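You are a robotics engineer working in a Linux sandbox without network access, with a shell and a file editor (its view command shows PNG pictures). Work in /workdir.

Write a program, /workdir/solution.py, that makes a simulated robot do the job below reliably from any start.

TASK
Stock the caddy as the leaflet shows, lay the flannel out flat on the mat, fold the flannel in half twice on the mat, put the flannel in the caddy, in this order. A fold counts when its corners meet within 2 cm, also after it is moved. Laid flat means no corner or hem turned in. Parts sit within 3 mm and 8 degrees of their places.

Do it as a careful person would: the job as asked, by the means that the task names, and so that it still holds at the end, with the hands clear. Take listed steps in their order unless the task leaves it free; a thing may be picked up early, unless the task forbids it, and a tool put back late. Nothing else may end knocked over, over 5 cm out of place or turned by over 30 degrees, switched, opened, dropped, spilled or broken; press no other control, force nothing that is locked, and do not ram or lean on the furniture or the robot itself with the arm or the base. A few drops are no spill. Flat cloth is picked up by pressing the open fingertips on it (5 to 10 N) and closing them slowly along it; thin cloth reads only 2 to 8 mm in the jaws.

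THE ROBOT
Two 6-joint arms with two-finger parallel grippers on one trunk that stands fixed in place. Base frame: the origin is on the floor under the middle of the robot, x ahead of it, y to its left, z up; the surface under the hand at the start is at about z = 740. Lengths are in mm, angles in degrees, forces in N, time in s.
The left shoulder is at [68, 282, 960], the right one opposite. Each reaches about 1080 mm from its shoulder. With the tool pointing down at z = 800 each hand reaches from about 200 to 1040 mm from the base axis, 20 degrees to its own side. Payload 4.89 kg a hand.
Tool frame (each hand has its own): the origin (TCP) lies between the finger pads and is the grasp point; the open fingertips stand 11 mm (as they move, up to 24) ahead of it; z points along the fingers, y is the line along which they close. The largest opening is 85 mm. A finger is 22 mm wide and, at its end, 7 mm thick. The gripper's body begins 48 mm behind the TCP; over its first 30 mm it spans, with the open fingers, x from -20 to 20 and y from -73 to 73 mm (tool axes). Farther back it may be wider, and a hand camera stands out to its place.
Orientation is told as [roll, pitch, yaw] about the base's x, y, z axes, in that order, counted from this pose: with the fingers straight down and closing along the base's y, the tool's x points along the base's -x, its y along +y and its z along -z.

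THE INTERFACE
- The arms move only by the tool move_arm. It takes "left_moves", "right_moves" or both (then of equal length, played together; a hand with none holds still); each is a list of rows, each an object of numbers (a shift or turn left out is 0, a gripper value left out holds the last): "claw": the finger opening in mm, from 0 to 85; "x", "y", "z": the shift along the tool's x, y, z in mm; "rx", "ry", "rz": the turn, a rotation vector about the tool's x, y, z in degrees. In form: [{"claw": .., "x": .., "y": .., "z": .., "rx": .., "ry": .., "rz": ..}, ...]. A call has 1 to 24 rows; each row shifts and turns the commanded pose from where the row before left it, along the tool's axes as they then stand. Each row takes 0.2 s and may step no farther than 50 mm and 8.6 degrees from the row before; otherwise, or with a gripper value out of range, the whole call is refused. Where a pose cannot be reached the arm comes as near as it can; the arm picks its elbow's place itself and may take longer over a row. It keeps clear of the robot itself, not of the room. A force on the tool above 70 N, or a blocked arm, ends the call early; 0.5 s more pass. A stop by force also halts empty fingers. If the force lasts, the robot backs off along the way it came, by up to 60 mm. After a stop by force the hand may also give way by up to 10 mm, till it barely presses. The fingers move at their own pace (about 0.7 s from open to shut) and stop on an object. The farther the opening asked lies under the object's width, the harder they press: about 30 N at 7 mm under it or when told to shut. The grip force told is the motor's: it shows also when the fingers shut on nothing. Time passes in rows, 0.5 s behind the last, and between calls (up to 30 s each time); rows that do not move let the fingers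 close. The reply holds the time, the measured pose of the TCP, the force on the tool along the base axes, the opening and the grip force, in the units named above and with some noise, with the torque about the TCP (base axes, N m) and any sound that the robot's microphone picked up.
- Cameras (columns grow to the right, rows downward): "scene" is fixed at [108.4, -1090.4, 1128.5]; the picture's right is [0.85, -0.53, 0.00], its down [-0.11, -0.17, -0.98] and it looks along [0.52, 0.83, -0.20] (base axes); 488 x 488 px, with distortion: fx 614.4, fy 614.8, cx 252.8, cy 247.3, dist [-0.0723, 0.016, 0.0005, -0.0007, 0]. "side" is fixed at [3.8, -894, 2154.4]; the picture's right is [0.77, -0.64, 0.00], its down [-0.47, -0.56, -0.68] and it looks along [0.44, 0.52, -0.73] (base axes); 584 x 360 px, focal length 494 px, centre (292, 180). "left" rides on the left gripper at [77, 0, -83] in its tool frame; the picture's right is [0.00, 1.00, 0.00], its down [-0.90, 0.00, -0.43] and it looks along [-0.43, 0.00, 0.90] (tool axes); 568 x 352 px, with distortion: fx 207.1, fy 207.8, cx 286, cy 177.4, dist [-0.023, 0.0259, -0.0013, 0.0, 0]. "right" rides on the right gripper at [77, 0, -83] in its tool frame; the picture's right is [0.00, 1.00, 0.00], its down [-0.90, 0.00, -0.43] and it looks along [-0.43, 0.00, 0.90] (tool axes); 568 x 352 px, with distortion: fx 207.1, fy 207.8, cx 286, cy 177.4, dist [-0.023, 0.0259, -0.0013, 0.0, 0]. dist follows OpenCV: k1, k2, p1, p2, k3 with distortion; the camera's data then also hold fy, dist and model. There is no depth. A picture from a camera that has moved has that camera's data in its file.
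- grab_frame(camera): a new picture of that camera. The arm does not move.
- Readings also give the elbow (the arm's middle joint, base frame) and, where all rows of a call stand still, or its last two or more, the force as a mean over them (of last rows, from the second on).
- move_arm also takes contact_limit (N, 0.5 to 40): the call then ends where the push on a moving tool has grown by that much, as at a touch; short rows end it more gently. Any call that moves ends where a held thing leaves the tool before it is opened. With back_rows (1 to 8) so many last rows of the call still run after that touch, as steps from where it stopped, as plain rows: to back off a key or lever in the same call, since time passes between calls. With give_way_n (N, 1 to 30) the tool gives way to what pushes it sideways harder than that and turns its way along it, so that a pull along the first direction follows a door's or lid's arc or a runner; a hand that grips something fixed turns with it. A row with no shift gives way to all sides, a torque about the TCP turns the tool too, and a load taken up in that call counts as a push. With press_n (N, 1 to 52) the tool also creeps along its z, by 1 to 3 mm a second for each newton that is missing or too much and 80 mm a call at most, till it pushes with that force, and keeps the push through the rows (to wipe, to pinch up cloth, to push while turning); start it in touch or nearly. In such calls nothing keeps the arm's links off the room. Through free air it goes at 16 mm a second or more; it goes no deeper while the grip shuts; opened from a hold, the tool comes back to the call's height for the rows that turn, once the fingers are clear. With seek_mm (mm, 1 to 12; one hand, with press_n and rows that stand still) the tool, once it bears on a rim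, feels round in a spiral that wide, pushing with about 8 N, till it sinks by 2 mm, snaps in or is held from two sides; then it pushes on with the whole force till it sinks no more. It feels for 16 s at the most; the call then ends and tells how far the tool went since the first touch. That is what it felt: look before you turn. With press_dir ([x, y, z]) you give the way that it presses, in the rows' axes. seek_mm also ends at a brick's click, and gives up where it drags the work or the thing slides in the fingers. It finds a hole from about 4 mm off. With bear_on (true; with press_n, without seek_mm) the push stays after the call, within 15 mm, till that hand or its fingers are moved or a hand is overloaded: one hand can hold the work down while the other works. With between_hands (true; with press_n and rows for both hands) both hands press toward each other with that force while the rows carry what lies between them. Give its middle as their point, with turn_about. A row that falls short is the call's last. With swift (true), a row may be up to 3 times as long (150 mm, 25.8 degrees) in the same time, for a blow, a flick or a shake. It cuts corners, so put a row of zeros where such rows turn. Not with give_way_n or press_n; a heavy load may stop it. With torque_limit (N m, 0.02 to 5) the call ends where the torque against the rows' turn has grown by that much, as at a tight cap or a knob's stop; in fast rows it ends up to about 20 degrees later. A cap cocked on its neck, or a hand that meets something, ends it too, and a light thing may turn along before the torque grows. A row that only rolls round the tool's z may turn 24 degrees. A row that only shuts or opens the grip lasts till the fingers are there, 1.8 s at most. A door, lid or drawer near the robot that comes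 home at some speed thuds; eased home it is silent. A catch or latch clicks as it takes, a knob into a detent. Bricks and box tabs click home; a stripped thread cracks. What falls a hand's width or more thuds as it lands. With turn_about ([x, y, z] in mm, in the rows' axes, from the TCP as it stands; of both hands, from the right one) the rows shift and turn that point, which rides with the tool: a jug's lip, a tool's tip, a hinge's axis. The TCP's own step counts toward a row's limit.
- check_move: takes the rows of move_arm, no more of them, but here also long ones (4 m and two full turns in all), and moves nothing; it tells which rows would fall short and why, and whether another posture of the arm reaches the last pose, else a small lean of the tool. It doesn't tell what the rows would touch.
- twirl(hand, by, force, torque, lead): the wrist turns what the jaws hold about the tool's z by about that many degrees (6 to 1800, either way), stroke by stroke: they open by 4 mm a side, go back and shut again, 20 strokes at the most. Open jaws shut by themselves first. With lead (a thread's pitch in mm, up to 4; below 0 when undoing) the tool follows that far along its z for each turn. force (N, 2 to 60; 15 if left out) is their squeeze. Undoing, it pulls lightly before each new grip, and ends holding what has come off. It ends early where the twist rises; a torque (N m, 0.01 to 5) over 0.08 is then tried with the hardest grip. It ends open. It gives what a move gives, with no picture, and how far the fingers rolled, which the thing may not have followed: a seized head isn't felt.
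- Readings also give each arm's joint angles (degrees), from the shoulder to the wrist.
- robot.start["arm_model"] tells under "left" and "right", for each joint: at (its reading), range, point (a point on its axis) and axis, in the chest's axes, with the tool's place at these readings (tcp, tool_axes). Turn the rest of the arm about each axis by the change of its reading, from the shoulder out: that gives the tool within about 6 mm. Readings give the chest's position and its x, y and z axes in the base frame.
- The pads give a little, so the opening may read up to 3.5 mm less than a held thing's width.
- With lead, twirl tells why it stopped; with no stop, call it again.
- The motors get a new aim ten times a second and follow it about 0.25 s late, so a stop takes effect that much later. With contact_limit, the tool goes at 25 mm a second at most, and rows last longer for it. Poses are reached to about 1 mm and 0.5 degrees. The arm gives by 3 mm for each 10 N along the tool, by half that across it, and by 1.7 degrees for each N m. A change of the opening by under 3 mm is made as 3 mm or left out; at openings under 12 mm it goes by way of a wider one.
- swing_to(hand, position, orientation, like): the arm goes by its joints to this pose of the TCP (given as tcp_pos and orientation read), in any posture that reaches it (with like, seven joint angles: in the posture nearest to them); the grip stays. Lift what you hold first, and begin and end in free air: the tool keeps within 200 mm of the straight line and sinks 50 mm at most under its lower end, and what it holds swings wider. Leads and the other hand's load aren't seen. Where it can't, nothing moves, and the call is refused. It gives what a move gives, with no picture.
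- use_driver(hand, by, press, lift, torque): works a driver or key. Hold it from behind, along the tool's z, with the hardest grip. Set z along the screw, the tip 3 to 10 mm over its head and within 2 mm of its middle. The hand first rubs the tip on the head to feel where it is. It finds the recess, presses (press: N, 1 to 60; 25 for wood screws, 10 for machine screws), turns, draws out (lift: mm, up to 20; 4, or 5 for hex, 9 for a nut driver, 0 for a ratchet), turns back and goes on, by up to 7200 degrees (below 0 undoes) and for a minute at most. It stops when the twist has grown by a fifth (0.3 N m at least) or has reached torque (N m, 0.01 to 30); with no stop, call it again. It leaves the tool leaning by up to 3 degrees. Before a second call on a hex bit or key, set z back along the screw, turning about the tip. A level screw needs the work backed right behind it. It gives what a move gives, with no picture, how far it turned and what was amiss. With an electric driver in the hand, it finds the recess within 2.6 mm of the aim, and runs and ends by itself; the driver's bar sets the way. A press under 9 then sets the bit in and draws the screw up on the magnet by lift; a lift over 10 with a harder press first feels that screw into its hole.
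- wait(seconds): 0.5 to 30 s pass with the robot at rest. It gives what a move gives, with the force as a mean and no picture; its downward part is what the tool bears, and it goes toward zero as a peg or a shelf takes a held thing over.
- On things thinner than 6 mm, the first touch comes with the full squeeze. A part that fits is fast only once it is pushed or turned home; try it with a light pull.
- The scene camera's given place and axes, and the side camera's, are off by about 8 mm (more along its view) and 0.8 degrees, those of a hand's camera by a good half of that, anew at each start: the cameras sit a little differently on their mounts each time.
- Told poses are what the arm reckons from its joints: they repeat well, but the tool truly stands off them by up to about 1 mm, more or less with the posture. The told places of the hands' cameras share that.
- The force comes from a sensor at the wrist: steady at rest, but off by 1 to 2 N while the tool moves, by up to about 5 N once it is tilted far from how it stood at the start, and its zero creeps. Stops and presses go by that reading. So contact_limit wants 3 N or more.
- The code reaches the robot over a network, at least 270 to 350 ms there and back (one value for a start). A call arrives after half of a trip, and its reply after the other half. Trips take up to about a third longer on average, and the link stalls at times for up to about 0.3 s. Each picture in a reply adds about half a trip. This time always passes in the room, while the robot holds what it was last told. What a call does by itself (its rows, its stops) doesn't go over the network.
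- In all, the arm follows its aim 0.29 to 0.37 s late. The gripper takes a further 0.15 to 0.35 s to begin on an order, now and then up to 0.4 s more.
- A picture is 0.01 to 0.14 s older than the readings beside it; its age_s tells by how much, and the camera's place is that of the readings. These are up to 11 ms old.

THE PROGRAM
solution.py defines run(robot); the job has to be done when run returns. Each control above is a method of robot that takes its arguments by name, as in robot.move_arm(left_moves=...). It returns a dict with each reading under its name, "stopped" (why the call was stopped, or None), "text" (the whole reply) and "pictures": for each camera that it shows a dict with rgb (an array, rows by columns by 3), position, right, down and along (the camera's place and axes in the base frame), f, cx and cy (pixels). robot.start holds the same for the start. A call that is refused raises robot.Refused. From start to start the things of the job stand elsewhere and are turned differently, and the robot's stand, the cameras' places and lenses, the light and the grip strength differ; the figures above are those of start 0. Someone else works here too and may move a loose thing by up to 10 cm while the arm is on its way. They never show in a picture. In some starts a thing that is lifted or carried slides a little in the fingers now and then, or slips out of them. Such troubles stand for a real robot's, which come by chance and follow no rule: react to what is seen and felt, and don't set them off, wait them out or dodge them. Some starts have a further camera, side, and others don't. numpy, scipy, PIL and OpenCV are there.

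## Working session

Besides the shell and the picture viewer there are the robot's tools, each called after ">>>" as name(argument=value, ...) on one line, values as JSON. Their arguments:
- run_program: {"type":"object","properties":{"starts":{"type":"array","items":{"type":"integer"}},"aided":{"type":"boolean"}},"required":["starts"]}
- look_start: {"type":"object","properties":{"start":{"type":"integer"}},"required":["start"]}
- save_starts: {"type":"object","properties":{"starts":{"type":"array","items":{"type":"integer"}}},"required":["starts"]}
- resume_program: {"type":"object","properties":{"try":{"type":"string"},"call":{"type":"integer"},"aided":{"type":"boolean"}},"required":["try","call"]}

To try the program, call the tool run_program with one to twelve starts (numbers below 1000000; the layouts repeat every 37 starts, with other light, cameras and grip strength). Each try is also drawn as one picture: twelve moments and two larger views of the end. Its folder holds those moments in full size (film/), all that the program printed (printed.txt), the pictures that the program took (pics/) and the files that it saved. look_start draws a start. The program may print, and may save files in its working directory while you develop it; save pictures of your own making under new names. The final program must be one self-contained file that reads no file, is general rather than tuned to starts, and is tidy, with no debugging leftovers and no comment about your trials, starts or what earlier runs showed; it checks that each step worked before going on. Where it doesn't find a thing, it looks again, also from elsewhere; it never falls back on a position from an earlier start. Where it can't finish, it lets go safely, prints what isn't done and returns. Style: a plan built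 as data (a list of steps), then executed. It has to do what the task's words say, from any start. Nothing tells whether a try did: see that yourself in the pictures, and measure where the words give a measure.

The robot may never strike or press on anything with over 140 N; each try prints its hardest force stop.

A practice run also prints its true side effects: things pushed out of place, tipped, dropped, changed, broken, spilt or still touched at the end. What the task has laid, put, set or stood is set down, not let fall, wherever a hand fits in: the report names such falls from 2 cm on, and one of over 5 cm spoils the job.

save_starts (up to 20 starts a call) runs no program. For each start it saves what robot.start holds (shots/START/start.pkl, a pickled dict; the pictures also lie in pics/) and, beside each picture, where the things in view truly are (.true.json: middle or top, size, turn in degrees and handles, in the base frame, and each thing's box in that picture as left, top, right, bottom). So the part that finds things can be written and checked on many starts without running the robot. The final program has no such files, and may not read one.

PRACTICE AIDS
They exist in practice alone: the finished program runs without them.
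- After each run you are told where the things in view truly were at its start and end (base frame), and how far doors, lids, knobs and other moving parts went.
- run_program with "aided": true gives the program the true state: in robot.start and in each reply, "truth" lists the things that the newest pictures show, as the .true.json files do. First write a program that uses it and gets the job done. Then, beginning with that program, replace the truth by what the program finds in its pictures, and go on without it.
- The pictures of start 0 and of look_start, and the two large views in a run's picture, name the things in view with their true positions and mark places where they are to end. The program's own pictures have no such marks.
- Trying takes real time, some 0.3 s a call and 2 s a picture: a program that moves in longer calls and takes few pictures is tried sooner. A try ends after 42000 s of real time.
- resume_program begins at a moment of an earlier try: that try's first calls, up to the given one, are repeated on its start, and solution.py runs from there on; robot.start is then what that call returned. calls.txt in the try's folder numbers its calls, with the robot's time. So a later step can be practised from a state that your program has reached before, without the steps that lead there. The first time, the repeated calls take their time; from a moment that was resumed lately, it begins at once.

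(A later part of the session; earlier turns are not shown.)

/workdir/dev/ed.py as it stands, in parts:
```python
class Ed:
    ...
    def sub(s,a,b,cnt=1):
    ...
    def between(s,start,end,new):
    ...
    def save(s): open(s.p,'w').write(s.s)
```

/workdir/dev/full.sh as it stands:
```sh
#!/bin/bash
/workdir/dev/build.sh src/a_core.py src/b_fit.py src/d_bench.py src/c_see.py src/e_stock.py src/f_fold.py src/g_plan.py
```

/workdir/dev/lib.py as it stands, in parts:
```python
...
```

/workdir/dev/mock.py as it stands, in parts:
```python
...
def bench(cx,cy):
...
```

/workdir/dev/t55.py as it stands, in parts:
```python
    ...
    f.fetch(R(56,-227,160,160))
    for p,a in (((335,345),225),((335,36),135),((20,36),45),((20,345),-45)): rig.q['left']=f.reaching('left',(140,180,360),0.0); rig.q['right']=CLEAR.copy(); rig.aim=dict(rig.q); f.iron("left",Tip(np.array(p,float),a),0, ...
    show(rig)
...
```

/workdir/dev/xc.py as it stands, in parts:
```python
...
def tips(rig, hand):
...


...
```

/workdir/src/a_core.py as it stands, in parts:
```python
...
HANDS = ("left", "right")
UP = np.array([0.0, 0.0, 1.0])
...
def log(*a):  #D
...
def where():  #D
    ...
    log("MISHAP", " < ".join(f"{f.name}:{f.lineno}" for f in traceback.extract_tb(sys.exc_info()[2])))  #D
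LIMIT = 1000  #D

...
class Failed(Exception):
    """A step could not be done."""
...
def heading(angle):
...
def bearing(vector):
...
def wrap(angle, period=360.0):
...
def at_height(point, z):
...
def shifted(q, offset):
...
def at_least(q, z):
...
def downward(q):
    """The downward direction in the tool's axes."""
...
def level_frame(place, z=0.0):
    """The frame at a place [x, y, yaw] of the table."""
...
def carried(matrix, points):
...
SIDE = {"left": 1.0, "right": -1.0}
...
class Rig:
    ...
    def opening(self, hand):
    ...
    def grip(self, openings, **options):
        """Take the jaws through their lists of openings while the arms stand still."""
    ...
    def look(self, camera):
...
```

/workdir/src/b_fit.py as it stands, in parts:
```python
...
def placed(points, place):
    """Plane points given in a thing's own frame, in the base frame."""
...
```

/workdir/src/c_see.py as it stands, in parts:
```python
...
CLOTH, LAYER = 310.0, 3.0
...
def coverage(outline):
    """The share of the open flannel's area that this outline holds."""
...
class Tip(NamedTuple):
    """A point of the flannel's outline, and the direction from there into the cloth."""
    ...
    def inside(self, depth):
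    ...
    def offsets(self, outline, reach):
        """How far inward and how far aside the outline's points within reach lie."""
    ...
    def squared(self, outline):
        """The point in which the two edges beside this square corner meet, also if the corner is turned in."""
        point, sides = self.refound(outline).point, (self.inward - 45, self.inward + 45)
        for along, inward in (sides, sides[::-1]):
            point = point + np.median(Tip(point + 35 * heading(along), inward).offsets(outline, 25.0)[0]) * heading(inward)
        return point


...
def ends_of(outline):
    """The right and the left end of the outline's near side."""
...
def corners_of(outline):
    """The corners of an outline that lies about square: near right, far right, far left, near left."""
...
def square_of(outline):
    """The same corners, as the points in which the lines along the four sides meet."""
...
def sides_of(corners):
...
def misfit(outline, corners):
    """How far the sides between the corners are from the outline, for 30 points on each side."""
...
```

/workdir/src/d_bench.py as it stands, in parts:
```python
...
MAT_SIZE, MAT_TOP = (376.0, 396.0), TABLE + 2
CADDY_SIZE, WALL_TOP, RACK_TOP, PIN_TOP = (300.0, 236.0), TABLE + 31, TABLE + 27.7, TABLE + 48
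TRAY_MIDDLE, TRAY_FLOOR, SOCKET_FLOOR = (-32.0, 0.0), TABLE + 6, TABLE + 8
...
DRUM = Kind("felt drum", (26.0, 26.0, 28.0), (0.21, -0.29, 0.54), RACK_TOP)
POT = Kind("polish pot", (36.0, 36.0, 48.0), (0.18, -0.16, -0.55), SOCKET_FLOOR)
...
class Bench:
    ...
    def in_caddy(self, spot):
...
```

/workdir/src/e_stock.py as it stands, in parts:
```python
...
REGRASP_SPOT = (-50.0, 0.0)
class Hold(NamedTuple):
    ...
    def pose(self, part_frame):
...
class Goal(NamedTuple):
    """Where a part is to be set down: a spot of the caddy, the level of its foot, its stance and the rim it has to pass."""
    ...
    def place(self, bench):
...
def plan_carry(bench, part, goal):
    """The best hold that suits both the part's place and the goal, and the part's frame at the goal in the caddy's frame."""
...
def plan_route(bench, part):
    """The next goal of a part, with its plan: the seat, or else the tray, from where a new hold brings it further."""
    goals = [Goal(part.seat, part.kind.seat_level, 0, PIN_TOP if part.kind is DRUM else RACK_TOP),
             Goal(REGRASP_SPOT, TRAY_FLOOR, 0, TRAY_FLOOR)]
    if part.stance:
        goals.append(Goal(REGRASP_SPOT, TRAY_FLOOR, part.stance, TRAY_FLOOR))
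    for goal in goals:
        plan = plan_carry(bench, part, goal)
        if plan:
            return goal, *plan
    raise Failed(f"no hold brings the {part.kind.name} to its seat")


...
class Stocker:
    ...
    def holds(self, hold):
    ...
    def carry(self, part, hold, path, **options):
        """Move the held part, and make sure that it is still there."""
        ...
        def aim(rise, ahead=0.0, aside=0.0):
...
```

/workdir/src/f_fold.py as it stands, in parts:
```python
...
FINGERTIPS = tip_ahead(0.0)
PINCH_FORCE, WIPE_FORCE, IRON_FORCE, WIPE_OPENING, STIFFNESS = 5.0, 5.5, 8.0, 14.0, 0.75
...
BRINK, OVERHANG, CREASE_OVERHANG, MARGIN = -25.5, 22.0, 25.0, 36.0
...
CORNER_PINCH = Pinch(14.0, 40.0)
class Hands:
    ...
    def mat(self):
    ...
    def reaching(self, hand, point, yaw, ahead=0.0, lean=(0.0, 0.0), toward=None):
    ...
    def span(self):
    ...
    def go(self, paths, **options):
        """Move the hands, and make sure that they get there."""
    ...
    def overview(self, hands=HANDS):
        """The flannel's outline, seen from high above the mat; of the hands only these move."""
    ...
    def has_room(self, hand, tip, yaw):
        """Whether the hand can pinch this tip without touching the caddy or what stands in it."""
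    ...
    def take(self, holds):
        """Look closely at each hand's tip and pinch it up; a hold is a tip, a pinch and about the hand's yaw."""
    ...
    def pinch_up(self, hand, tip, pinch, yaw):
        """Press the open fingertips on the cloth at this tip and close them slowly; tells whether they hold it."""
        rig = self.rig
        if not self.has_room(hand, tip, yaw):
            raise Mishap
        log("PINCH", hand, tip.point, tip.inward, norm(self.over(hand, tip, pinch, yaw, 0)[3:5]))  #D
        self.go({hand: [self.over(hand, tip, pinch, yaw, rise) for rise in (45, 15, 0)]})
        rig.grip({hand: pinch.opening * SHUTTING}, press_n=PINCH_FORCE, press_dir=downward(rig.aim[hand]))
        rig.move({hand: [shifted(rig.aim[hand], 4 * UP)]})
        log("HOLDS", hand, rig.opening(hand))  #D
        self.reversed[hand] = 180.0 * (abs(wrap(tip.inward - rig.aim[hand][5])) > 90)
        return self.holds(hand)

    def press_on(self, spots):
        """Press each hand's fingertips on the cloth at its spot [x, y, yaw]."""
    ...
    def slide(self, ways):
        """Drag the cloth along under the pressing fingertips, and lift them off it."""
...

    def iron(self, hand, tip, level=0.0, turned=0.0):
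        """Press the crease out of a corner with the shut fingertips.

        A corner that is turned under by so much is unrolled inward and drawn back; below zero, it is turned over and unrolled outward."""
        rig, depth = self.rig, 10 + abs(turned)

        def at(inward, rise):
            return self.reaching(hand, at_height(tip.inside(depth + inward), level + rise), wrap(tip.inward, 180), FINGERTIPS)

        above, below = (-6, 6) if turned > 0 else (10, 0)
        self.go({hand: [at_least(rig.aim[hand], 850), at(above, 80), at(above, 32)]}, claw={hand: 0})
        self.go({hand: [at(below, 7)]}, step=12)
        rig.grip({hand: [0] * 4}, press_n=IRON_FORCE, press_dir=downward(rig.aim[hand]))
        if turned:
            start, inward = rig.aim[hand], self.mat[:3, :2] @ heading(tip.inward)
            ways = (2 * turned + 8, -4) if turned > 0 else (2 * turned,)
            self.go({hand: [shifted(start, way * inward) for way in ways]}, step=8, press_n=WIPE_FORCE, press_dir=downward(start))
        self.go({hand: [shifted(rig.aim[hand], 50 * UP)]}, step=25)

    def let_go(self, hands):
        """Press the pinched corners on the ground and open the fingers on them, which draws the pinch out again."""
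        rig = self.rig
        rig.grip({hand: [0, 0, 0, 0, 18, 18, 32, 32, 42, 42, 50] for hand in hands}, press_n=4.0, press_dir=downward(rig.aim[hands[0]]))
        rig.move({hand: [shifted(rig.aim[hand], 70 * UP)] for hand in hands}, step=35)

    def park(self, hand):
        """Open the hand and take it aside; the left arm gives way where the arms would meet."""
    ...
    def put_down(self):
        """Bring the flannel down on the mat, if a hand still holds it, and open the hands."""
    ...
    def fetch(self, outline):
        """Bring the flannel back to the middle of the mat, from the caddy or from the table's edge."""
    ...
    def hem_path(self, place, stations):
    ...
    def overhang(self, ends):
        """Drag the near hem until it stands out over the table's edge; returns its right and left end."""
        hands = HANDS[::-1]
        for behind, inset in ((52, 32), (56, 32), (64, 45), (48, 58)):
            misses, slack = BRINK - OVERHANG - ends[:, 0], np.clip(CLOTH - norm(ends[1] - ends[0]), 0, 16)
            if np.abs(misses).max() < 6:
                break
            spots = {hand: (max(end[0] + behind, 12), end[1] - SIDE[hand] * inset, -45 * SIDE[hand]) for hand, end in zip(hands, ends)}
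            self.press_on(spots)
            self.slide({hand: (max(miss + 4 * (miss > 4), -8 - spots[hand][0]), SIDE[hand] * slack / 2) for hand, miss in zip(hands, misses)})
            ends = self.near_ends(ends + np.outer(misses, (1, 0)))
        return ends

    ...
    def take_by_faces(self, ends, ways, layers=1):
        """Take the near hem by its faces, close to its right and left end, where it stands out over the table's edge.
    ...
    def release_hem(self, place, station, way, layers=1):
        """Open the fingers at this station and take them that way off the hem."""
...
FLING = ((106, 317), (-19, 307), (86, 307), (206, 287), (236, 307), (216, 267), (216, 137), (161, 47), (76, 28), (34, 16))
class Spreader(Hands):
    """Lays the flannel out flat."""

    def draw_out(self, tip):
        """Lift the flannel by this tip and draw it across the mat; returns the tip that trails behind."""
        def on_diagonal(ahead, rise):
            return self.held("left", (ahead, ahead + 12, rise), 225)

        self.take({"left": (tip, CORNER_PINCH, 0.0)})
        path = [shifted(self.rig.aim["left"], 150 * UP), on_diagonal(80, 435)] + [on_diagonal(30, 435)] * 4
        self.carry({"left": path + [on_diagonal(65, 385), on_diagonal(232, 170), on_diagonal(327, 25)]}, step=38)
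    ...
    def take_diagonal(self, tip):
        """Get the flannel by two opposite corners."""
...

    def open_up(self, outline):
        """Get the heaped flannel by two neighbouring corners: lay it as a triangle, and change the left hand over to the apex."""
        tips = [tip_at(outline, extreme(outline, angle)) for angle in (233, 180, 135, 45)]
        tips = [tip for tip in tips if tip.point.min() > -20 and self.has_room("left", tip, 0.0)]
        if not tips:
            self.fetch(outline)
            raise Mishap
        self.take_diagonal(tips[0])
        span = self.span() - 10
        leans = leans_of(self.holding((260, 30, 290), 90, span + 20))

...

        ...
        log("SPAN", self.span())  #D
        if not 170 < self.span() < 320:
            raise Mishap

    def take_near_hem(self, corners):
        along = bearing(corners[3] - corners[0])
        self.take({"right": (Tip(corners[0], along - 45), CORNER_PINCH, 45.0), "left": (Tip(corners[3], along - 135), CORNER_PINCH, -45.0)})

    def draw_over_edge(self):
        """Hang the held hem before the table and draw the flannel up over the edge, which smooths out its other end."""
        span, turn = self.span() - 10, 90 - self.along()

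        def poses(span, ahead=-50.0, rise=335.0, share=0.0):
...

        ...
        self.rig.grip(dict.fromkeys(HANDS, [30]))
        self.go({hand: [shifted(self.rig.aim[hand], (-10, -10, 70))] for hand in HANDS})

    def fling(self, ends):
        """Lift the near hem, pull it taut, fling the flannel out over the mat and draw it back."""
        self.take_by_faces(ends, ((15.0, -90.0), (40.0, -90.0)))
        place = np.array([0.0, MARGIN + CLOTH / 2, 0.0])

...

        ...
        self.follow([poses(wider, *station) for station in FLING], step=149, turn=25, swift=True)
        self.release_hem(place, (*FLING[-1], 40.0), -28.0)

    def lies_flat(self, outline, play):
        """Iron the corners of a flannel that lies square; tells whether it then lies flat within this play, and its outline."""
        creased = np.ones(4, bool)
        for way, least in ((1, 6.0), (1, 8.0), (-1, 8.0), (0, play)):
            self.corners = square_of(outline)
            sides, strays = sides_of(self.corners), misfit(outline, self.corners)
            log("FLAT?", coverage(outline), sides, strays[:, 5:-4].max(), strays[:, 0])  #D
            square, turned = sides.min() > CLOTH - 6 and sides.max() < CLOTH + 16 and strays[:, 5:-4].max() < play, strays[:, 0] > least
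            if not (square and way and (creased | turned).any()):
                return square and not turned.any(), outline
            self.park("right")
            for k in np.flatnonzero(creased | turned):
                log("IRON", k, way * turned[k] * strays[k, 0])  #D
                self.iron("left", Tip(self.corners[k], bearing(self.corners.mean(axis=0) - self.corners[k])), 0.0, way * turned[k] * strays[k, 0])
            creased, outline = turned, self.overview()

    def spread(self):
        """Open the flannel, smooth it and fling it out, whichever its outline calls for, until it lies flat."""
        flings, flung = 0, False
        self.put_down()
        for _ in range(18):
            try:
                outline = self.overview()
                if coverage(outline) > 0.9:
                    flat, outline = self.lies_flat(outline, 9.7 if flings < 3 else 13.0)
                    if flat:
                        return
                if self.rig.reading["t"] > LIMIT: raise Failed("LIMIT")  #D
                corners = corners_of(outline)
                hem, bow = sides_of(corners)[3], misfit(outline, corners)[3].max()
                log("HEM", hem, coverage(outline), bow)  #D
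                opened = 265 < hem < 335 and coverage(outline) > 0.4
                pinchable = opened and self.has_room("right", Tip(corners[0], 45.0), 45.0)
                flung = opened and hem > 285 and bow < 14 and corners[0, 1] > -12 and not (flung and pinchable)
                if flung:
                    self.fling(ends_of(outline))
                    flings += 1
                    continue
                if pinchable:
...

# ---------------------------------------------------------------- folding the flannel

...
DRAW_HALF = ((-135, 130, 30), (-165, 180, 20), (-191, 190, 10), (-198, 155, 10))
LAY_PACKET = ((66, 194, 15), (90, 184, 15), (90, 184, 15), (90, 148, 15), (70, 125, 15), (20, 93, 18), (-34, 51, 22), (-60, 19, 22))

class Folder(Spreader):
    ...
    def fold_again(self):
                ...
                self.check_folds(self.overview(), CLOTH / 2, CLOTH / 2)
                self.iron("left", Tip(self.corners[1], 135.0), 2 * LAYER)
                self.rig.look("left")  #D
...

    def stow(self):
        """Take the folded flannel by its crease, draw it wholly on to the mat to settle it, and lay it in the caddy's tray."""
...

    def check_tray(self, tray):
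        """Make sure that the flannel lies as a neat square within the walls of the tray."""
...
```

View /workdir/v/a.png

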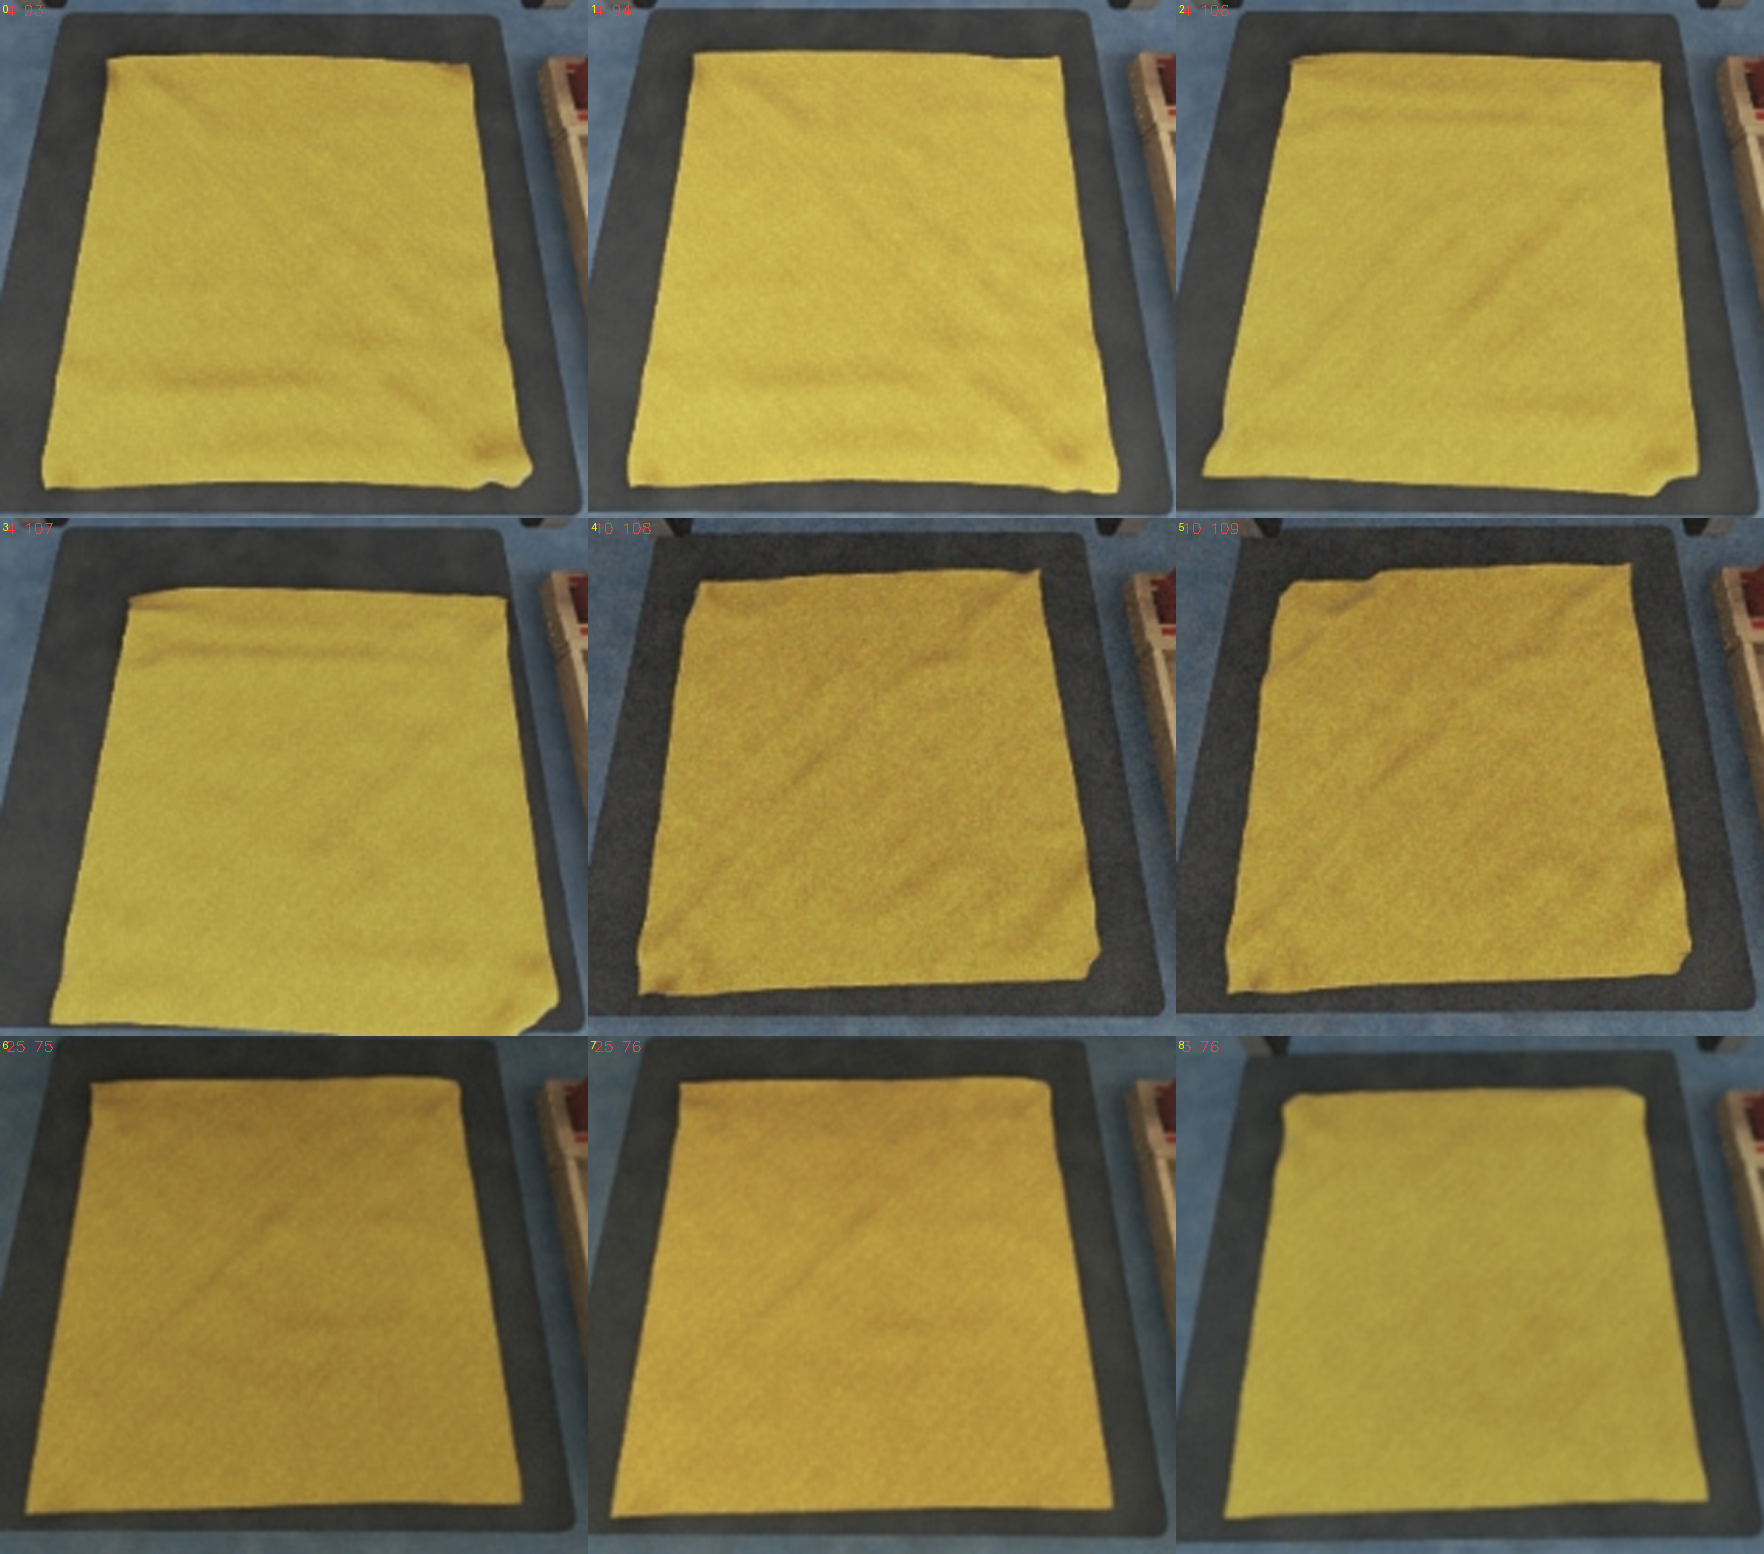

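```bash
cd /workdir; cp src/f_fold.py dev/f_fold_v14.txt; cp solution.py dev/sol_052.txt; cat dev/ed.py; cat dev/mock.py; grep -n "TRAY_MIDDLE\|TRAY_FLOOR =\|RACK_TOP =\|CADDY_SIZE =\|^STICKS\|^DRUM\|^POT\|SEATS\|PIN_TOP =" src/*.py | head -20; grep -n -A12 "def caddy_blocks" src/d_bench.py
```

```text
class Ed:
    def __init__(s,p): s.p='/workdir/'+p; s.s=open(s.p).read()
    def sub(s,a,b,cnt=1):
        assert a in s.s, a
        s.s=s.s.replace(a,b,cnt)
    def between(s,start,end,new):
        i=s.s.index(start); j=s.s.index(end,i)
        s.s=s.s[:i]+new+s.s[j:]
    def save(s): open(s.p,'w').write(s.s)
# kinematic dry run of the cloth motions
from lib import *
import numpy as np, traceback
g=load('src/a_core.py','src/b_fit.py','src/d_bench.py','src/c_see.py','src/e_stock.py','src/f_fold.py'); globals().update(g)
g['log']=lambda *a: None
def bend(p):
    a=at_height(heading(p.azimuth),0); f=p.forearm_end-p.elbow; l=p.wrist-p.inner_wrist
    return np.degrees(np.arctan2(f@a,f[2]))%360+np.degrees(np.arctan2(l[2],l@a))
def balls(hand,q,opening):
    p=Posture(hand,q); A=tool_axes(q); out=[]
    def seg(a,b,r,n=8): out.extend([(*x,r) for x in np.linspace(a,b,n)])
    normal=at_height(heading(p.azimuth+90),0)*SIDE[hand]
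    seg(shoulder(hand)-138*normal,p.elbow-138*normal,58,14); seg(p.elbow-138*normal,p.elbow,60,4); seg(p.elbow,p.forearm_end,45,14)
    seg(p.forearm_end+30*normal,p.inner_wrist,45,5); seg(p.inner_wrist,p.wrist,45,5); seg(p.wrist-30*A[:,2],q[:3]-100*A[:,2],44,6)
    seg(q[:3]+A@[84,-15,-90],q[:3]+A@[84,15,-90],26,2)
    for s in (1,-1): seg(q[:3]+A@[0,s*(opening/2+3),15],q[:3]+A@[0,s*(opening/4+32),-62],17,5)
    return np.array(out)
class MockRig(Rig):
    def __init__(s):
        s.q={'left':pose((695,324,985)),'right':pose((628,-202,984))}; s.o=dict(left=85.,right=85.); s.aim=dict(s.q); s.reading={'t':0}; s.stats={}; s.robot=s
    def pose(s,hand,tool=None): return s.q[hand]
    def opening(s,h): return max(s.o[h],2.5)
    def force(s,h): return np.zeros(3)
    def look(s,c): return None
    def wait(s,seconds): pass
    def send(s,rows,**o):
        where='<'.join(f.name for f in traceback.extract_stack()[::-1] if f.filename=='sol' and f.name not in('move','go','carry','follow','grip'))
        n=len(list(rows.values())[0]); assert n<=24
        for k in range(n):
            for h,R in rows.items():
                r=R[k]; d=np.array([r.get(a,0) for a in 'xyz']); w=np.array([r.get(a,0) for a in('rx','ry','rz')])
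                assert norm(d)<=50*(3 if o.get("swift") else 1) and norm(w)<=8.6*(3 if o.get("swift") else 1),(where,d,w)
                A=tool_axes(s.q[h]); q=pose_of(frame(s.q[h][:3]+A@d,A@Rotation.from_rotvec(w,degrees=True).as_matrix()))
                q[5]+=360*np.round((s.q[h][5]-q[5])/360); s.q[h]=q; s.o[h]=r.get('claw',s.o[h])
            a,b=(balls(h,s.q[h],s.o[h]) for h in HANDS)
            gap=(norm(a[:,None,:3]-b[:,:3])-a[:,None,3]-b[:,3]).min()
            P=[Posture(h,s.q[h]) for h in HANDS]
            st=s.stats.setdefault(where,[1e9,1e9,0,1e9,0,0,1e9,1e9,0,1e9]); st[9]=min(st[9],*[norm((p.forearm_end-shoulder(h))[:2]) for p,h in zip(P,HANDS)]); st[8]=max(st[8],*map(bend,P)); pts=np.vstack([carried(frame(s.q[h][:3],tool_axes(s.q[h])),hand_points(s.o[h],0)) for h in HANDS]+[p.underside() for p in P]); st[6]=min(st[6],*[np.maximum(k.gap(pts),pts[:,2]-k.top).min() for k in BLOCKS]); st[7]=min(st[7],np.maximum(pts[:,2]-742,BLOCKS[0].place[0]+32+20-188-25.5-pts[:,0]).min()); st[0]=min(st[0],gap); st[1]=min(st[1],*[p.spare for p in P]); st[2]=max(st[2],*[abs(p.roll) for p in P]); st[3]=min(st[3],*[p.regular for p in P]); st[4]=max(st[4],*[norm(s.q[h][3:5]) for h in HANDS]); st[5]+=1
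        s.reading['t']+=0.2*n+0.9
def poly(pts):
    pts=np.array(pts,float); return np.vstack([np.linspace(a,b,int(norm(a-b))) for a,b in zip(pts,np.roll(pts,-1,0))])
class B: pass
BLOCKS=[]
def bench(cx,cy):
    b=Bench(); b.caddy=np.array([cx,cy,0.]); b.mat=np.array([cx+20,cy+345,0.])
    BLOCKS[:]=[Block(np.array([cx+x,cy+y,0.]),np.array(sz,float),top,1.0) for x,y,sz,top in [(-32,113.5,(236,9),771),(-32,-113.5,(236,9),771),(-145.5,0,(9,236),771),(114,0,(72,236),771),(118,0,(36,210),812),(350,0,(60,320),1000)]]
    return b
def show(rig):
    for k,v in rig.stats.items():
        if v[0]<30 or v[1]<3 or v[2]>165 or v[3]<0.35 or v[6]<8 or v[7]<0 or v[8]>268 or v[9]<208 or '-v' in sys.argv: print('  ',k,'gap %d spare %d roll %d reg %.2f lean %d rows %d caddy %d low %d bend %d body %d'%tuple(v))
src/d_bench.py:7:CADDY_SIZE, WALL_TOP, RACK_TOP, PIN_TOP = (300.0, 236.0), TABLE + 31, TABLE + 27.7, TABLE + 48
src/d_bench.py:8:TRAY_MIDDLE, TRAY_FLOOR, SOCKET_FLOOR = (-32.0, 0.0), TABLE + 6, TABLE + 8
src/d_bench.py:71:STICKS = (Kind("red stick", (30.0, 20.0, 62.0), (0.87, -0.24, -0.47), SOCKET_FLOOR),
src/d_bench.py:74:DRUM = Kind("felt drum", (26.0, 26.0, 28.0), (0.21, -0.29, 0.54), RACK_TOP)
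src/d_bench.py:75:POT = Kind("polish pot", (36.0, 36.0, 48.0), (0.18, -0.16, -0.55), SOCKET_FLOOR)
src/f_fold.py:536:        rest, tray = np.array([110.0, start[1], 0.0]), self.bench.in_caddy(TRAY_MIDDLE)
185:    def caddy_blocks(self):
186-        walls = [((u, 0), (9, 236)) for u in (-145.5, 81.5)] + [((-32, v), (236, 9)) for v in (-113.5, 113.5)]
187-        return [Block(self.in_caddy((118, 0)), (64, 236), RACK_TOP)] + [Block(self.in_caddy(spot), size, WALL_TOP) for spot, size in walls]
188-
189-    def part_blocks(self, without):
190-        return [part.block for part in self.parts if part is not without and part.place is not None]
191-
192-    def blocks(self, without):
193-        """What stands in the way of this part."""
194-        pins = [Block(self.in_caddy(pin), (0, 0), PIN_TOP, 3) for pin in PINS if pin != without.seat]
195-        return self.caddy_blocks() + pins + self.part_blocks(without)
196-
197-    def learn_table(self, views):
```

```bash
cd /workdir; cat > dev/e53.py <<'EOF'
from ed import Ed
e=Ed('src/f_fold.py')
e.between('    def iron(self','    def let_go(','''    def iron(self, hand, corners, k, level=0.0):
        """Press one of these corners down with the shut fingertips, which takes the curl out of it."""
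        rig, tip = self.rig, Tip(corners[k], bearing(corners.mean(axis=0) - corners[k]))

        def at(depth, rise):
            return self.reaching(hand, at_height(tip.inside(depth), level + rise), wrap(tip.inward, 180), FINGERTIPS)

        self.go({hand: [at_least(rig.aim[hand], 850), at(32, 80), at(32, 24)]}, claw={hand: 0})
        self.go({hand: [at(12, 7)]}, step=12)
        rig.grip({hand: [0] * 4}, press_n=IRON_FORCE, press_dir=downward(rig.aim[hand]))
        self.go({hand: [shifted(rig.aim[hand], 50 * UP)]}, step=25)

''')
e.sub('''        self.reversed[hand] = 180.0 * (abs(wrap(tip.inward - rig.aim[hand][5])) > 90)
        return self.holds(hand)''','''        self.reversed[hand] = 180.0 * (abs(wrap(tip.inward - rig.aim[hand][5])) > 90)
        return self.holds(hand) and rig.opening(hand) > 1.35''')
e.sub('''            spots = {hand: (max(end[0] + behind, 12), end[1] - SIDE[hand] * inset, -45 * SIDE[hand]) for hand, end in zip(hands, ends)}
            self.press_on(spots)
            self.slide({hand: (max(miss + 4 * (miss > 4), -8 - spots[hand][0]), SIDE[hand] * slack / 2) for hand, miss in zip(hands, misses)})
''','''            ways = misses + 4 * (misses > 4) + 8 * (misses < -85)
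            spots = {hand: (max(x + behind, 40 if way > 0 else 12), y - SIDE[hand] * inset, -45 * SIDE[hand]) for hand, (x, y), way in zip(hands, ends, ways)}
            self.press_on(spots)
            self.slide({hand: (max(way, -8 - spots[hand][0]), SIDE[hand] * slack / 2) for hand, way in zip(hands, ways)})
''')
e.sub('''    def open_up(self, outline):
        """Get the heaped flannel by two neighbouring corners: lay it as a triangle, and change the left hand over to the apex."""
''','''    def open_up(self, outline):
        """Get the heaped flannel by two neighbouring corners and smooth it: lay it as a triangle, and take the left hand to the apex."""
''')
e.sub('''            self.fetch(outline)
            raise Mishap
        self.take_diagonal(tips[0])''','''            return self.fetch(outline)
        self.take_diagonal(tips[(self.tried.count(self.open_up) - 1) % len(tips)])''')
e.sub('''        if not 170 < self.span() < 320:
            raise Mishap

    def take_near_hem(self, corners):
        along = bearing(corners[3] - corners[0])
        self.take({"right": (Tip(corners[0], along - 45), CORNER_PINCH, 45.0), "left": (Tip(corners[3], along - 135), CORNER_PINCH, -45.0)})
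''','''        if not 170 < self.span() < 320:
            raise Mishap
        self.draw_over_edge()

    def smooth(self, outline):
        """Take the open flannel by its near corners and smooth it."""
        right, _, _, left = corners_of(outline)
        along = bearing(left - right)
        self.take({"right": (Tip(right, along - 45), CORNER_PINCH, 45.0), "left": (Tip(left, along - 135), CORNER_PINCH, -45.0)})
        self.draw_over_edge()
''')
e.sub('''        self.go({hand: [shifted(self.rig.aim[hand], (-10, -10, 70))] for hand in HANDS})
''','''        self.go({hand: [shifted(self.rig.aim[hand], (-10, -10, 70))] for hand in HANDS})
        self.tried.clear()
''')
e.sub('''    def fling(self, ends):''','''    def fling(self, outline):''')
e.sub('''self.take_by_faces(ends, ((15.0, -90.0), (40.0, -90.0)))''','''self.take_by_faces(ends_of(outline), ((15.0, -90.0), (40.0, -90.0)))''')
e.between('''        self.release_hem(place, (*FLING[-1], 40.0), -28.0)''','''# ---------------------------------------------------------------- folding''','''        self.release_hem(place, (*FLING[-1], 40.0), -28.0)
        self.flings += 1

    def iron_corners(self, outline):
        """Press down the corners that show whole; one that curls under would only be creased."""
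        self.park("right")
        for k in np.flatnonzero(misfit(outline, self.corners)[:, 0] < 6):
            log("IRON", k)  #D
            self.iron("left", self.corners, k)

    def lies_flat(self, outline):
        """Whether the flannel lies square, with no corner or hem turned in."""
        if coverage(outline) < 0.9:
            return False
        self.corners, play = square_of(outline), 9.7 + 1.5 * (self.iron_corners in self.tried) + 2.5 * (self.flings > 4)
        sides, strays = sides_of(self.corners), misfit(outline, self.corners)
        log("FLAT?", coverage(outline), sides, strays[:, 5:-4].max(), strays[:, 0])  #D
        return sides.min() > CLOTH - 7 and sides.max() < CLOTH + 16 and strays.max() < play

    def ways_for(self, outline):
        """The ways to go on with a flannel that has this outline, best first."""
        corners = corners_of(outline)
        hem, bow = sides_of(corners)[3], misfit(outline, corners)[3].max()
        log("HEM", hem, coverage(outline), bow)  #D
        opened = 265 < hem < 335 and coverage(outline) > 0.4
        straight = hem > 285 and bow < 14 and corners[0, 1] > -12
        pinchable = corners[[0, 3], 0].min() > -15 and self.has_room("right", Tip(corners[0], 45.0), 45.0)
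        return [self.fling] * int(opened and straight) + [self.smooth] * int(opened and pinchable)

    def spread(self):
        """Open, smooth, fling and iron the flannel, whichever its outline calls for and has not just been tried, until it lies flat."""
        self.tried, self.flings = [], 0
        self.put_down()
        for _ in range(30):
            try:
                outline = self.overview()
                flat = self.lies_flat(outline)
                if flat and self.iron_corners in self.tried:
                    return
                if self.rig.reading["t"] > LIMIT: raise Failed("LIMIT")  #D
                ways = [self.iron_corners] if flat else self.ways_for(outline)
                self.tried.append(next((way for way in ways if way not in self.tried), self.open_up))
                self.tried[-1](outline)
            except Mishap:
                where()  #D
                self.put_down()
        raise Failed("the flannel would not lie flat")


''')
e.sub('''    """Lays the flannel out flat."""

''','''    """Lays the flannel out flat; it keeps count of its flings, and of what it has tried since it last smoothed the flannel."""

    def __init__(self, rig, bench):
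        super().__init__(rig, bench)
        self.tried, self.flings = [], 0

''')
e.between('LAY_PACKET =','\n','DRAW_PACKET = ((-70, 55, -10), (-35, 32, -15), (56, 22, -15))')
e.sub('''self.iron("left", Tip(self.corners[1], 135.0), 2 * LAYER)''','''self.iron("left", self.corners, 1, 2 * LAYER)''')
e.between('    def stow(self):','    def check_tray','''    def draw_in(self, place):
        """Hang the held packet before the table and draw it up over the edge to this place, so that its free end trails behind."""
        before = min(BRINK - 40 - place[0], -160)
        self.carry(self.hem_path(place, ((before, 180, 10), (before, 58, 0))), step=25)
        self.rig.look("scene")  #D
        self.carry(self.hem_path(place, DRAW_PACKET + DRAW_PACKET[-1:] * 5), step=15)

    def stow(self):
        """Take the folded flannel by its crease, draw it wholly on to the mat to settle it, and then into the caddy's tray."""
        start = self.take_by_faces(self.corners[[0, 3]], ((0.0, -90.0), (35.0, -90.0)), 4)[0]
        rest, tray = np.array([98.0, 110.0, 0.0]), self.bench.in_caddy(TRAY_MIDDLE)
        tray = at_height(carried(np.linalg.inv(self.mat), at_height(tray, MAT_TOP)), tray[2] - self.bench.mat[2])
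        self.carry(self.hem_path(start, ((40, 100, 40), (50, 170, 25))), step=25)
        self.draw_in(rest)
        for hand in HANDS: self.rig.look(hand)  #D
        self.carry(self.hem_path(rest, ((25, 100, -5), (-25, 180, 10))), step=25)
        self.draw_in(tray)
        self.release_hem(tray, DRAW_PACKET[-1], 8, 4)
        self.check_tray(tray)
        self.iron("right", np.array([placed(corner, tray) for corner in self.corners]), 0, TRAY_FLOOR - MAT_TOP + 2 * LAYER)
        self.check_tray(tray)

''')
e.save()
e=Ed('src/c_see.py')
e.sub('''            point = point + np.median(Tip(point + 35 * heading(along), inward).offsets(outline, 25.0)[0]) * heading(inward)
''','''            with suppress(Mishap):
                point = point + np.median(Tip(point + 35 * heading(along), inward).offsets(outline, 25.0)[0]) * heading(inward)
''')
e.save()
e=Ed('src/e_stock.py')
e.sub('''    """The next goal of a part, with its plan: the seat, or else the tray, from where a new hold brings it further."""
''','''    """The next goal of a part, with its plan: the seat, or else the tray, from where a new hold brings it further.

    A pot that lies is stood up in the tray first, where its label can be read."""
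''')
e.sub('''        goals.append(Goal(REGRASP_SPOT, TRAY_FLOOR, part.stance, TRAY_FLOOR))
    for goal in goals:''','''        goals.insert(2 * (part.kind is POT), goals.pop(0))
        goals.append(Goal(REGRASP_SPOT, TRAY_FLOOR, part.stance, TRAY_FLOOR))
    for goal in goals:''')
e.save()
e=Ed('src/a_core.py'); e.sub('LIMIT = 1000','LIMIT = 1150'); e.save()
e=Ed('dev/t55.py')
e.sub('''f.iron("left",Tip(np.array(p,float),a),0,10)''','''f.iron("left",np.array([p,(177,190)],float),0)''')
e.save()
EOF
cd dev; python e53.py; cd ..; dev/full.sh; cd dev; python t55.py -v | grep -v "spread\|fold_" 
```

```text
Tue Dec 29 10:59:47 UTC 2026
(813, -40)
   near_ends<take_by_faces<stow gap 221 spare 170 roll 35 reg 1.00 lean 12 rows 7 caddy 68 low 97 bend 149 body 348
   take_by_faces<stow gap 38 spare 95 roll 118 reg 0.95 lean 58 rows 32 caddy 57 low 2 bend 236 body 284
   stow gap 38 spare 34 roll 118 reg 0.80 lean 55 rows 15 caddy 46 low 39 bend 218 body 311
   draw_in<stow gap 38 spare 9 roll 123 reg 0.79 lean 40 rows 72 caddy 13 low 20 bend 161 body 377
   release_hem<stow gap 38 spare 6 roll 93 reg 0.82 lean 35 rows 8 caddy 5 low 19 bend 111 body 704
   check_tray<stow gap 38 spare 11 roll 93 reg 0.82 lean 35 rows 23 caddy 56 low 104 bend 119 body 467
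   iron<stow gap 410 spare 43 roll 30 reg 1.00 lean 0 rows 18 caddy 21 low 17 bend 127 body 467
   park<fetch gap 410 spare 43 roll 19 reg 1.00 lean 0 rows 12 caddy 109 low 179 bend 109 body 464
   fetch gap 366 spare 43 roll 70 reg 1.00 lean 0 rows 12 caddy 84 low 154 bend 110 body 464
   pinch_up<fetch gap 363 spare 51 roll 70 reg 1.00 lean 0 rows 13 caddy 32 low 2 bend 110 body 464
   park<put_down<fetch gap 366 spare 67 roll 70 reg 1.00 lean 0 rows 3 caddy 40 low 6 bend 110 body 464
   put_down<fetch gap 363 spare 16 roll 136 reg 1.00 lean 3 rows 24 caddy 43 low 25 bend 127 body 464
   iron gap 136 spare 7 roll 59 reg 1.00 lean 8 rows 78 caddy 36 low 5 bend 138 body 499
   t 318
(813, 60)
   near_ends<take_by_faces<stow gap 306 spare 142 roll 43 reg 1.00 lean 12 rows 7 caddy 68 low 97 bend 150 body 319
   take_by_faces<stow gap 38 spare 73 roll 124 reg 0.97 lean 58 rows 32 caddy 57 low 2 bend 238 body 262
   stow gap 38 spare 11 roll 124 reg 0.84 lean 55 rows 15 caddy 49 low 41 bend 219 body 290
   draw_in<stow gap 38 spare 8 roll 130 reg 0.80 lean 40 rows 72 caddy 7 low 20 bend 155 body 357
   release_hem<stow gap 38 spare 8 roll 101 reg 0.80 lean 37 rows 8 caddy 0 low 17 bend 99 body 762
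   check_tray<stow gap 38 spare 12 roll 101 reg 0.80 lean 37 rows 24 caddy 54 low 104 bend 114 body 467
   iron<stow gap 340 spare 14 roll 23 reg 1.00 lean 4 rows 18 caddy 21 low 16 bend 122 body 467
   park<fetch gap 340 spare 14 roll 23 reg 1.00 lean 3 rows 14 caddy 107 low 177 bend 110 body 464
   fetch gap 428 spare 84 roll 77 reg 1.00 lean 0 rows 11 caddy 83 low 153 bend 110 body 464
   pinch_up<fetch gap 428 spare 93 roll 77 reg 1.00 lean 0 rows 13 caddy 32 low 2 bend 117 body 464
   park<put_down<fetch gap 428 spare 110 roll 77 reg 1.00 lean 0 rows 3 caddy 40 low 6 bend 117 body 464
   put_down<fetch gap 428 spare 14 roll 143 reg 1.00 lean 2 rows 24 caddy 43 low 24 bend 130 body 464
   iron gap 233 spare 9 roll 68 reg 1.00 lean 4 rows 78 caddy 35 low 6 bend 137 body 503
   t 322
(763, -140)
   near_ends<take_by_faces<stow gap 118 spare 176 roll 26 reg 1.00 lean 12 rows 7 caddy 68 low 97 bend 148 body 354
   take_by_faces<stow gap 38 spare 95 roll 113 reg 0.92 lean 58 rows 32 caddy 57 low 2 bend 235 body 285
   stow gap 38 spare 111 roll 113 reg 0.80 lean 55 rows 15 caddy 46 low 39 bend 217 body 307
   draw_in<stow gap 38 spare 12 roll 116 reg 0.79 lean 40 rows 72 caddy 15 low 20 bend 167 body 316
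   release_hem<stow gap 38 spare 4 roll 84 reg 0.82 lean 35 rows 9 caddy 5 low 19 bend 115 body 639
   check_tray<stow gap 38 spare 4 roll 84 reg 0.82 lean 35 rows 23 caddy 56 low 104 bend 126 body 467
   iron<stow gap 441 spare 127 roll 38 reg 1.00 lean 0 rows 18 caddy 21 low 17 bend 135 body 467
   park<fetch gap 441 spare 127 roll 19 reg 1.00 lean 0 rows 9 caddy 109 low 179 bend 110 body 464
   fetch gap 254 spare 32 roll 63 reg 1.00 lean 0 rows 14 caddy 84 low 154 bend 111 body 464
   pinch_up<fetch gap 253 spare 40 roll 63 reg 1.00 lean 0 rows 13 caddy 32 low 2 bend 109 body 464
   park<put_down<fetch gap 255 spare 56 roll 63 reg 1.00 lean 0 rows 3 caddy 40 low 6 bend 109 body 464
   put_down<fetch gap 253 spare 18 roll 128 reg 1.00 lean 0 rows 24 caddy 43 low 25 bend 128 body 464
   iron gap 37 spare 11 roll 66 reg 1.00 lean 6 rows 78 caddy 37 low 5 bend 142 body 452
   t 317
(763, 60)
   near_ends<take_by_faces<stow gap 303 spare 94 roll 43 reg 1.00 lean 11 rows 7 caddy 68 low 97 bend 151 body 267
   take_by_faces<stow gap 38 spare 20 roll 126 reg 0.96 lean 58 rows 32 caddy 57 low 2 bend 248 body 206
   stow gap 38 spare 22 roll 126 reg 0.81 lean 55 rows 15 caddy 46 low 39 bend 226 body 236
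   draw_in<stow gap 38 spare 9 roll 133 reg 0.79 lean 40 rows 73 caddy 7 low 20 bend 160 body 305
   release_hem<stow gap 38 spare 49 roll 102 reg 0.80 lean 37 rows 8 caddy 0 low 17 bend 108 body 721
   check_tray<stow gap 38 spare 36 roll 102 reg 0.80 lean 37 rows 24 caddy 53 low 104 bend 118 body 467
   iron<stow gap 328 spare 36 roll 25 reg 1.00 lean 0 rows 18 caddy 21 low 17 bend 127 body 467
   park<fetch gap 328 spare 36 roll 25 reg 1.00 lean 0 rows 14 caddy 109 low 179 bend 110 body 464
   fetch gap 423 spare 129 roll 76 reg 1.00 lean 0 rows 11 caddy 83 low 153 bend 111 body 464
   pinch_up<fetch gap 423 spare 138 roll 76 reg 1.00 lean 0 rows 13 caddy 32 low 2 bend 123 body 464
   park<put_down<fetch gap 425 spare 157 roll 76 reg 1.00 lean 0 rows 3 caddy 40 low 6 bend 123 body 464
   put_down<fetch gap 423 spare 45 roll 143 reg 1.00 lean 0 rows 24 caddy 43 low 25 bend 134 body 464
   iron gap 231 spare 42 roll 70 reg 1.00 lean 0 rows 78 caddy 34 low 7 bend 141 body 461
   t 322
(813, -90)
   near_ends<take_by_faces<stow gap 176 spare 165 roll 31 reg 1.00 lean 12 rows 7 caddy 68 low 97 bend 148 body 371
   take_by_faces<stow gap 38 spare 114 roll 115 reg 0.93 lean 58 rows 32 caddy 57 low 2 bend 233 body 305
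   stow gap 38 spare 57 roll 115 reg 0.80 lean 55 rows 15 caddy 46 low 39 bend 216 body 329
   draw_in<stow gap 38 spare 4 roll 118 reg 0.79 lean 40 rows 72 caddy 17 low 20 bend 162 body 379
   release_hem<stow gap 38 spare 4 roll 89 reg 0.82 lean 35 rows 9 caddy 7 low 20 bend 116 body 679
   check_tray<stow gap 38 spare 5 roll 89 reg 0.82 lean 35 rows 23 caddy 55 low 104 bend 121 body 467
   iron<stow gap 427 spare 64 roll 34 reg 1.00 lean 0 rows 18 caddy 21 low 16 bend 129 body 467
   park<fetch gap 427 spare 64 roll 19 reg 1.00 lean 0 rows 11 caddy 109 low 179 bend 109 body 464
   fetch gap 321 spare 18 roll 67 reg 1.00 lean 0 rows 13 caddy 84 low 154 bend 110 body 464
   pinch_up<fetch gap 319 spare 26 roll 67 reg 1.00 lean 0 rows 13 caddy 32 low 2 bend 109 body 464
   park<put_down<fetch gap 321 spare 42 roll 67 reg 1.00 lean 0 rows 3 caddy 40 low 6 bend 109 body 464
   put_down<fetch gap 319 spare 10 roll 132 reg 1.00 lean 6 rows 24 caddy 43 low 24 bend 125 body 464
   iron gap 88 spare 8 roll 60 reg 1.00 lean 12 rows 78 caddy 39 low 4 bend 138 body 499
   t 318
(763, -40)
   near_ends<take_by_faces<stow gap 213 spare 125 roll 34 reg 1.00 lean 12 rows 7 caddy 68 low 97 bend 151 body 300
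   take_by_faces<stow gap 38 spare 46 roll 120 reg 0.96 lean 58 rows 32 caddy 57 low 2 bend 245 body 234
   stow gap 38 spare 65 roll 120 reg 0.80 lean 55 rows 15 caddy 46 low 39 bend 225 body 260
   draw_in<stow gap 38 spare 27 roll 125 reg 0.79 lean 40 rows 73 caddy 7 low 20 bend 165 body 328
   release_hem<stow gap 38 spare 10 roll 93 reg 0.81 lean 37 rows 8 caddy 0 low 17 bend 106 body 695
   check_tray<stow gap 38 spare 10 roll 93 reg 0.81 lean 37 rows 24 caddy 53 low 104 bend 123 body 467
   iron<stow gap 403 spare 86 roll 29 reg 1.00 lean 0 rows 18 caddy 21 low 16 bend 132 body 467
   park<fetch gap 403 spare 86 roll 19 reg 1.00 lean 0 rows 12 caddy 109 low 179 bend 110 body 464
   fetch gap 348 spare 85 roll 69 reg 1.00 lean 0 rows 11 caddy 84 low 154 bend 111 body 464
   pinch_up<fetch gap 347 spare 94 roll 69 reg 1.00 lean 0 rows 13 caddy 32 low 2 bend 117 body 464
   park<put_down<fetch gap 348 spare 111 roll 69 reg 1.00 lean 0 rows 3 caddy 40 low 6 bend 117 body 464
   put_down<fetch gap 347 spare 37 roll 135 reg 1.00 lean 0 rows 24 caddy 43 low 25 bend 132 body 464
   iron gap 134 spare 17 roll 60 reg 1.00 lean 0 rows 78 caddy 34 low 7 bend 143 body 447
   t 319
```

```bash
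cd /workdir; cat > dev/e53b.py <<'EOF'
from ed import Ed
e=Ed('src/f_fold.py')
e.sub('DRAW_PACKET = ((-70, 55, -10), (-35, 32, -15), (56, 22, -15))','DRAW_PACKET = ((-70, 55, -10), (-35, 32, -10), (56, 22, -8))')
e.sub('DRAW_PACKET[-1], 8, 4)','DRAW_PACKET[-1], 5, 4)')
e.save()
e=Ed('src/e_stock.py')
e.between('    goals = [Goal(part.seat','        plan = plan_carry(bench, part, goal)','''    seat = Goal(part.seat, part.kind.seat_level, 0, PIN_TOP if part.kind is DRUM else RACK_TOP)
    standing, lying = (Goal(REGRASP_SPOT, TRAY_FLOOR, stance, TRAY_FLOOR) for stance in (0, part.stance))
    for goal in (standing, seat, lying) if part.kind is POT and part.stance else (seat, standing, lying):
''')
e.save()
EOF
cd dev; python e53b.py; cd ..; dev/full.sh; cd dev; python t55.py | cut -c1-150; python - <<'EOF'
from mock import *
b=bench(763,-140)
for p in b.parts[:5]: p.place=b.in_caddy(p.seat); p.level=p.kind.seat_level; p.stance=0; p.seated=True
pot=b.parts[5]; pot.level=740.
for place in ([907,-302,86.],[850,-380,10.],[700,-330,200.],[980,-400,300.]):
    pot.place=np.array(place); pot.stance=1; pot.level=740.
    goal,hold,end=plan_route(b,pot); print(goal,hold.hand,hold.pose(pot.frame),hold.pose(level_frame(b.caddy)@end))
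pot.stance=0; pot.level=746.
for yaw in (0,90,180,270):
    pot.place=b.in_caddy((-50,0))+[0,0,yaw]
    goal,hold,end=plan_route(b,pot); print(goal,hold.hand,hold.pose(pot.frame),hold.pose(level_frame(b.caddy)@end), bearing(end[:2,0]))
EOF
```

```text
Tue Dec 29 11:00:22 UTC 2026
(813, -40)
   release_hem<stow gap 38 spare 4 roll 93 reg 0.82 lean 35 rows 8 caddy 6 low 19 bend 110 body 708
   t 320
(813, 60)
   iron<iron_corners<spread gap 450 spare 1 roll 68 reg 1.00 lean 1 rows 88 caddy 34 low 6 bend 137 body 464
   release_hem<stow gap 38 spare 36 roll 101 reg 0.81 lean 35 rows 8 caddy 6 low 19 bend 112 body 743
   t 322
(763, -140)
   iron<iron_corners<spread gap 336 spare 2 roll 66 reg 1.00 lean 3 rows 88 caddy 35 low 6 bend 142 body 452
   t 318
(763, 60)
   take_by_faces<fold_again gap 68 spare 16 roll 62 reg 0.69 lean 56 rows 28 caddy 44 low 1 bend 228 body 207
   take_by_faces<stow gap 38 spare 20 roll 126 reg 0.96 lean 58 rows 32 caddy 57 low 2 bend 248 body 206
   release_hem<stow gap 38 spare 82 roll 102 reg 0.81 lean 35 rows 8 caddy 6 low 19 bend 120 body 695
   t 322
(813, -90)
   t 317
(763, -40)
   release_hem<stow gap 38 spare 41 roll 93 reg 0.82 lean 35 rows 8 caddy 6 low 19 bend 117 body 667
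   t 319Traceback (most recent call last):
  File "<stdin>", line 4, in <module>
IndexError: list index out of range
```

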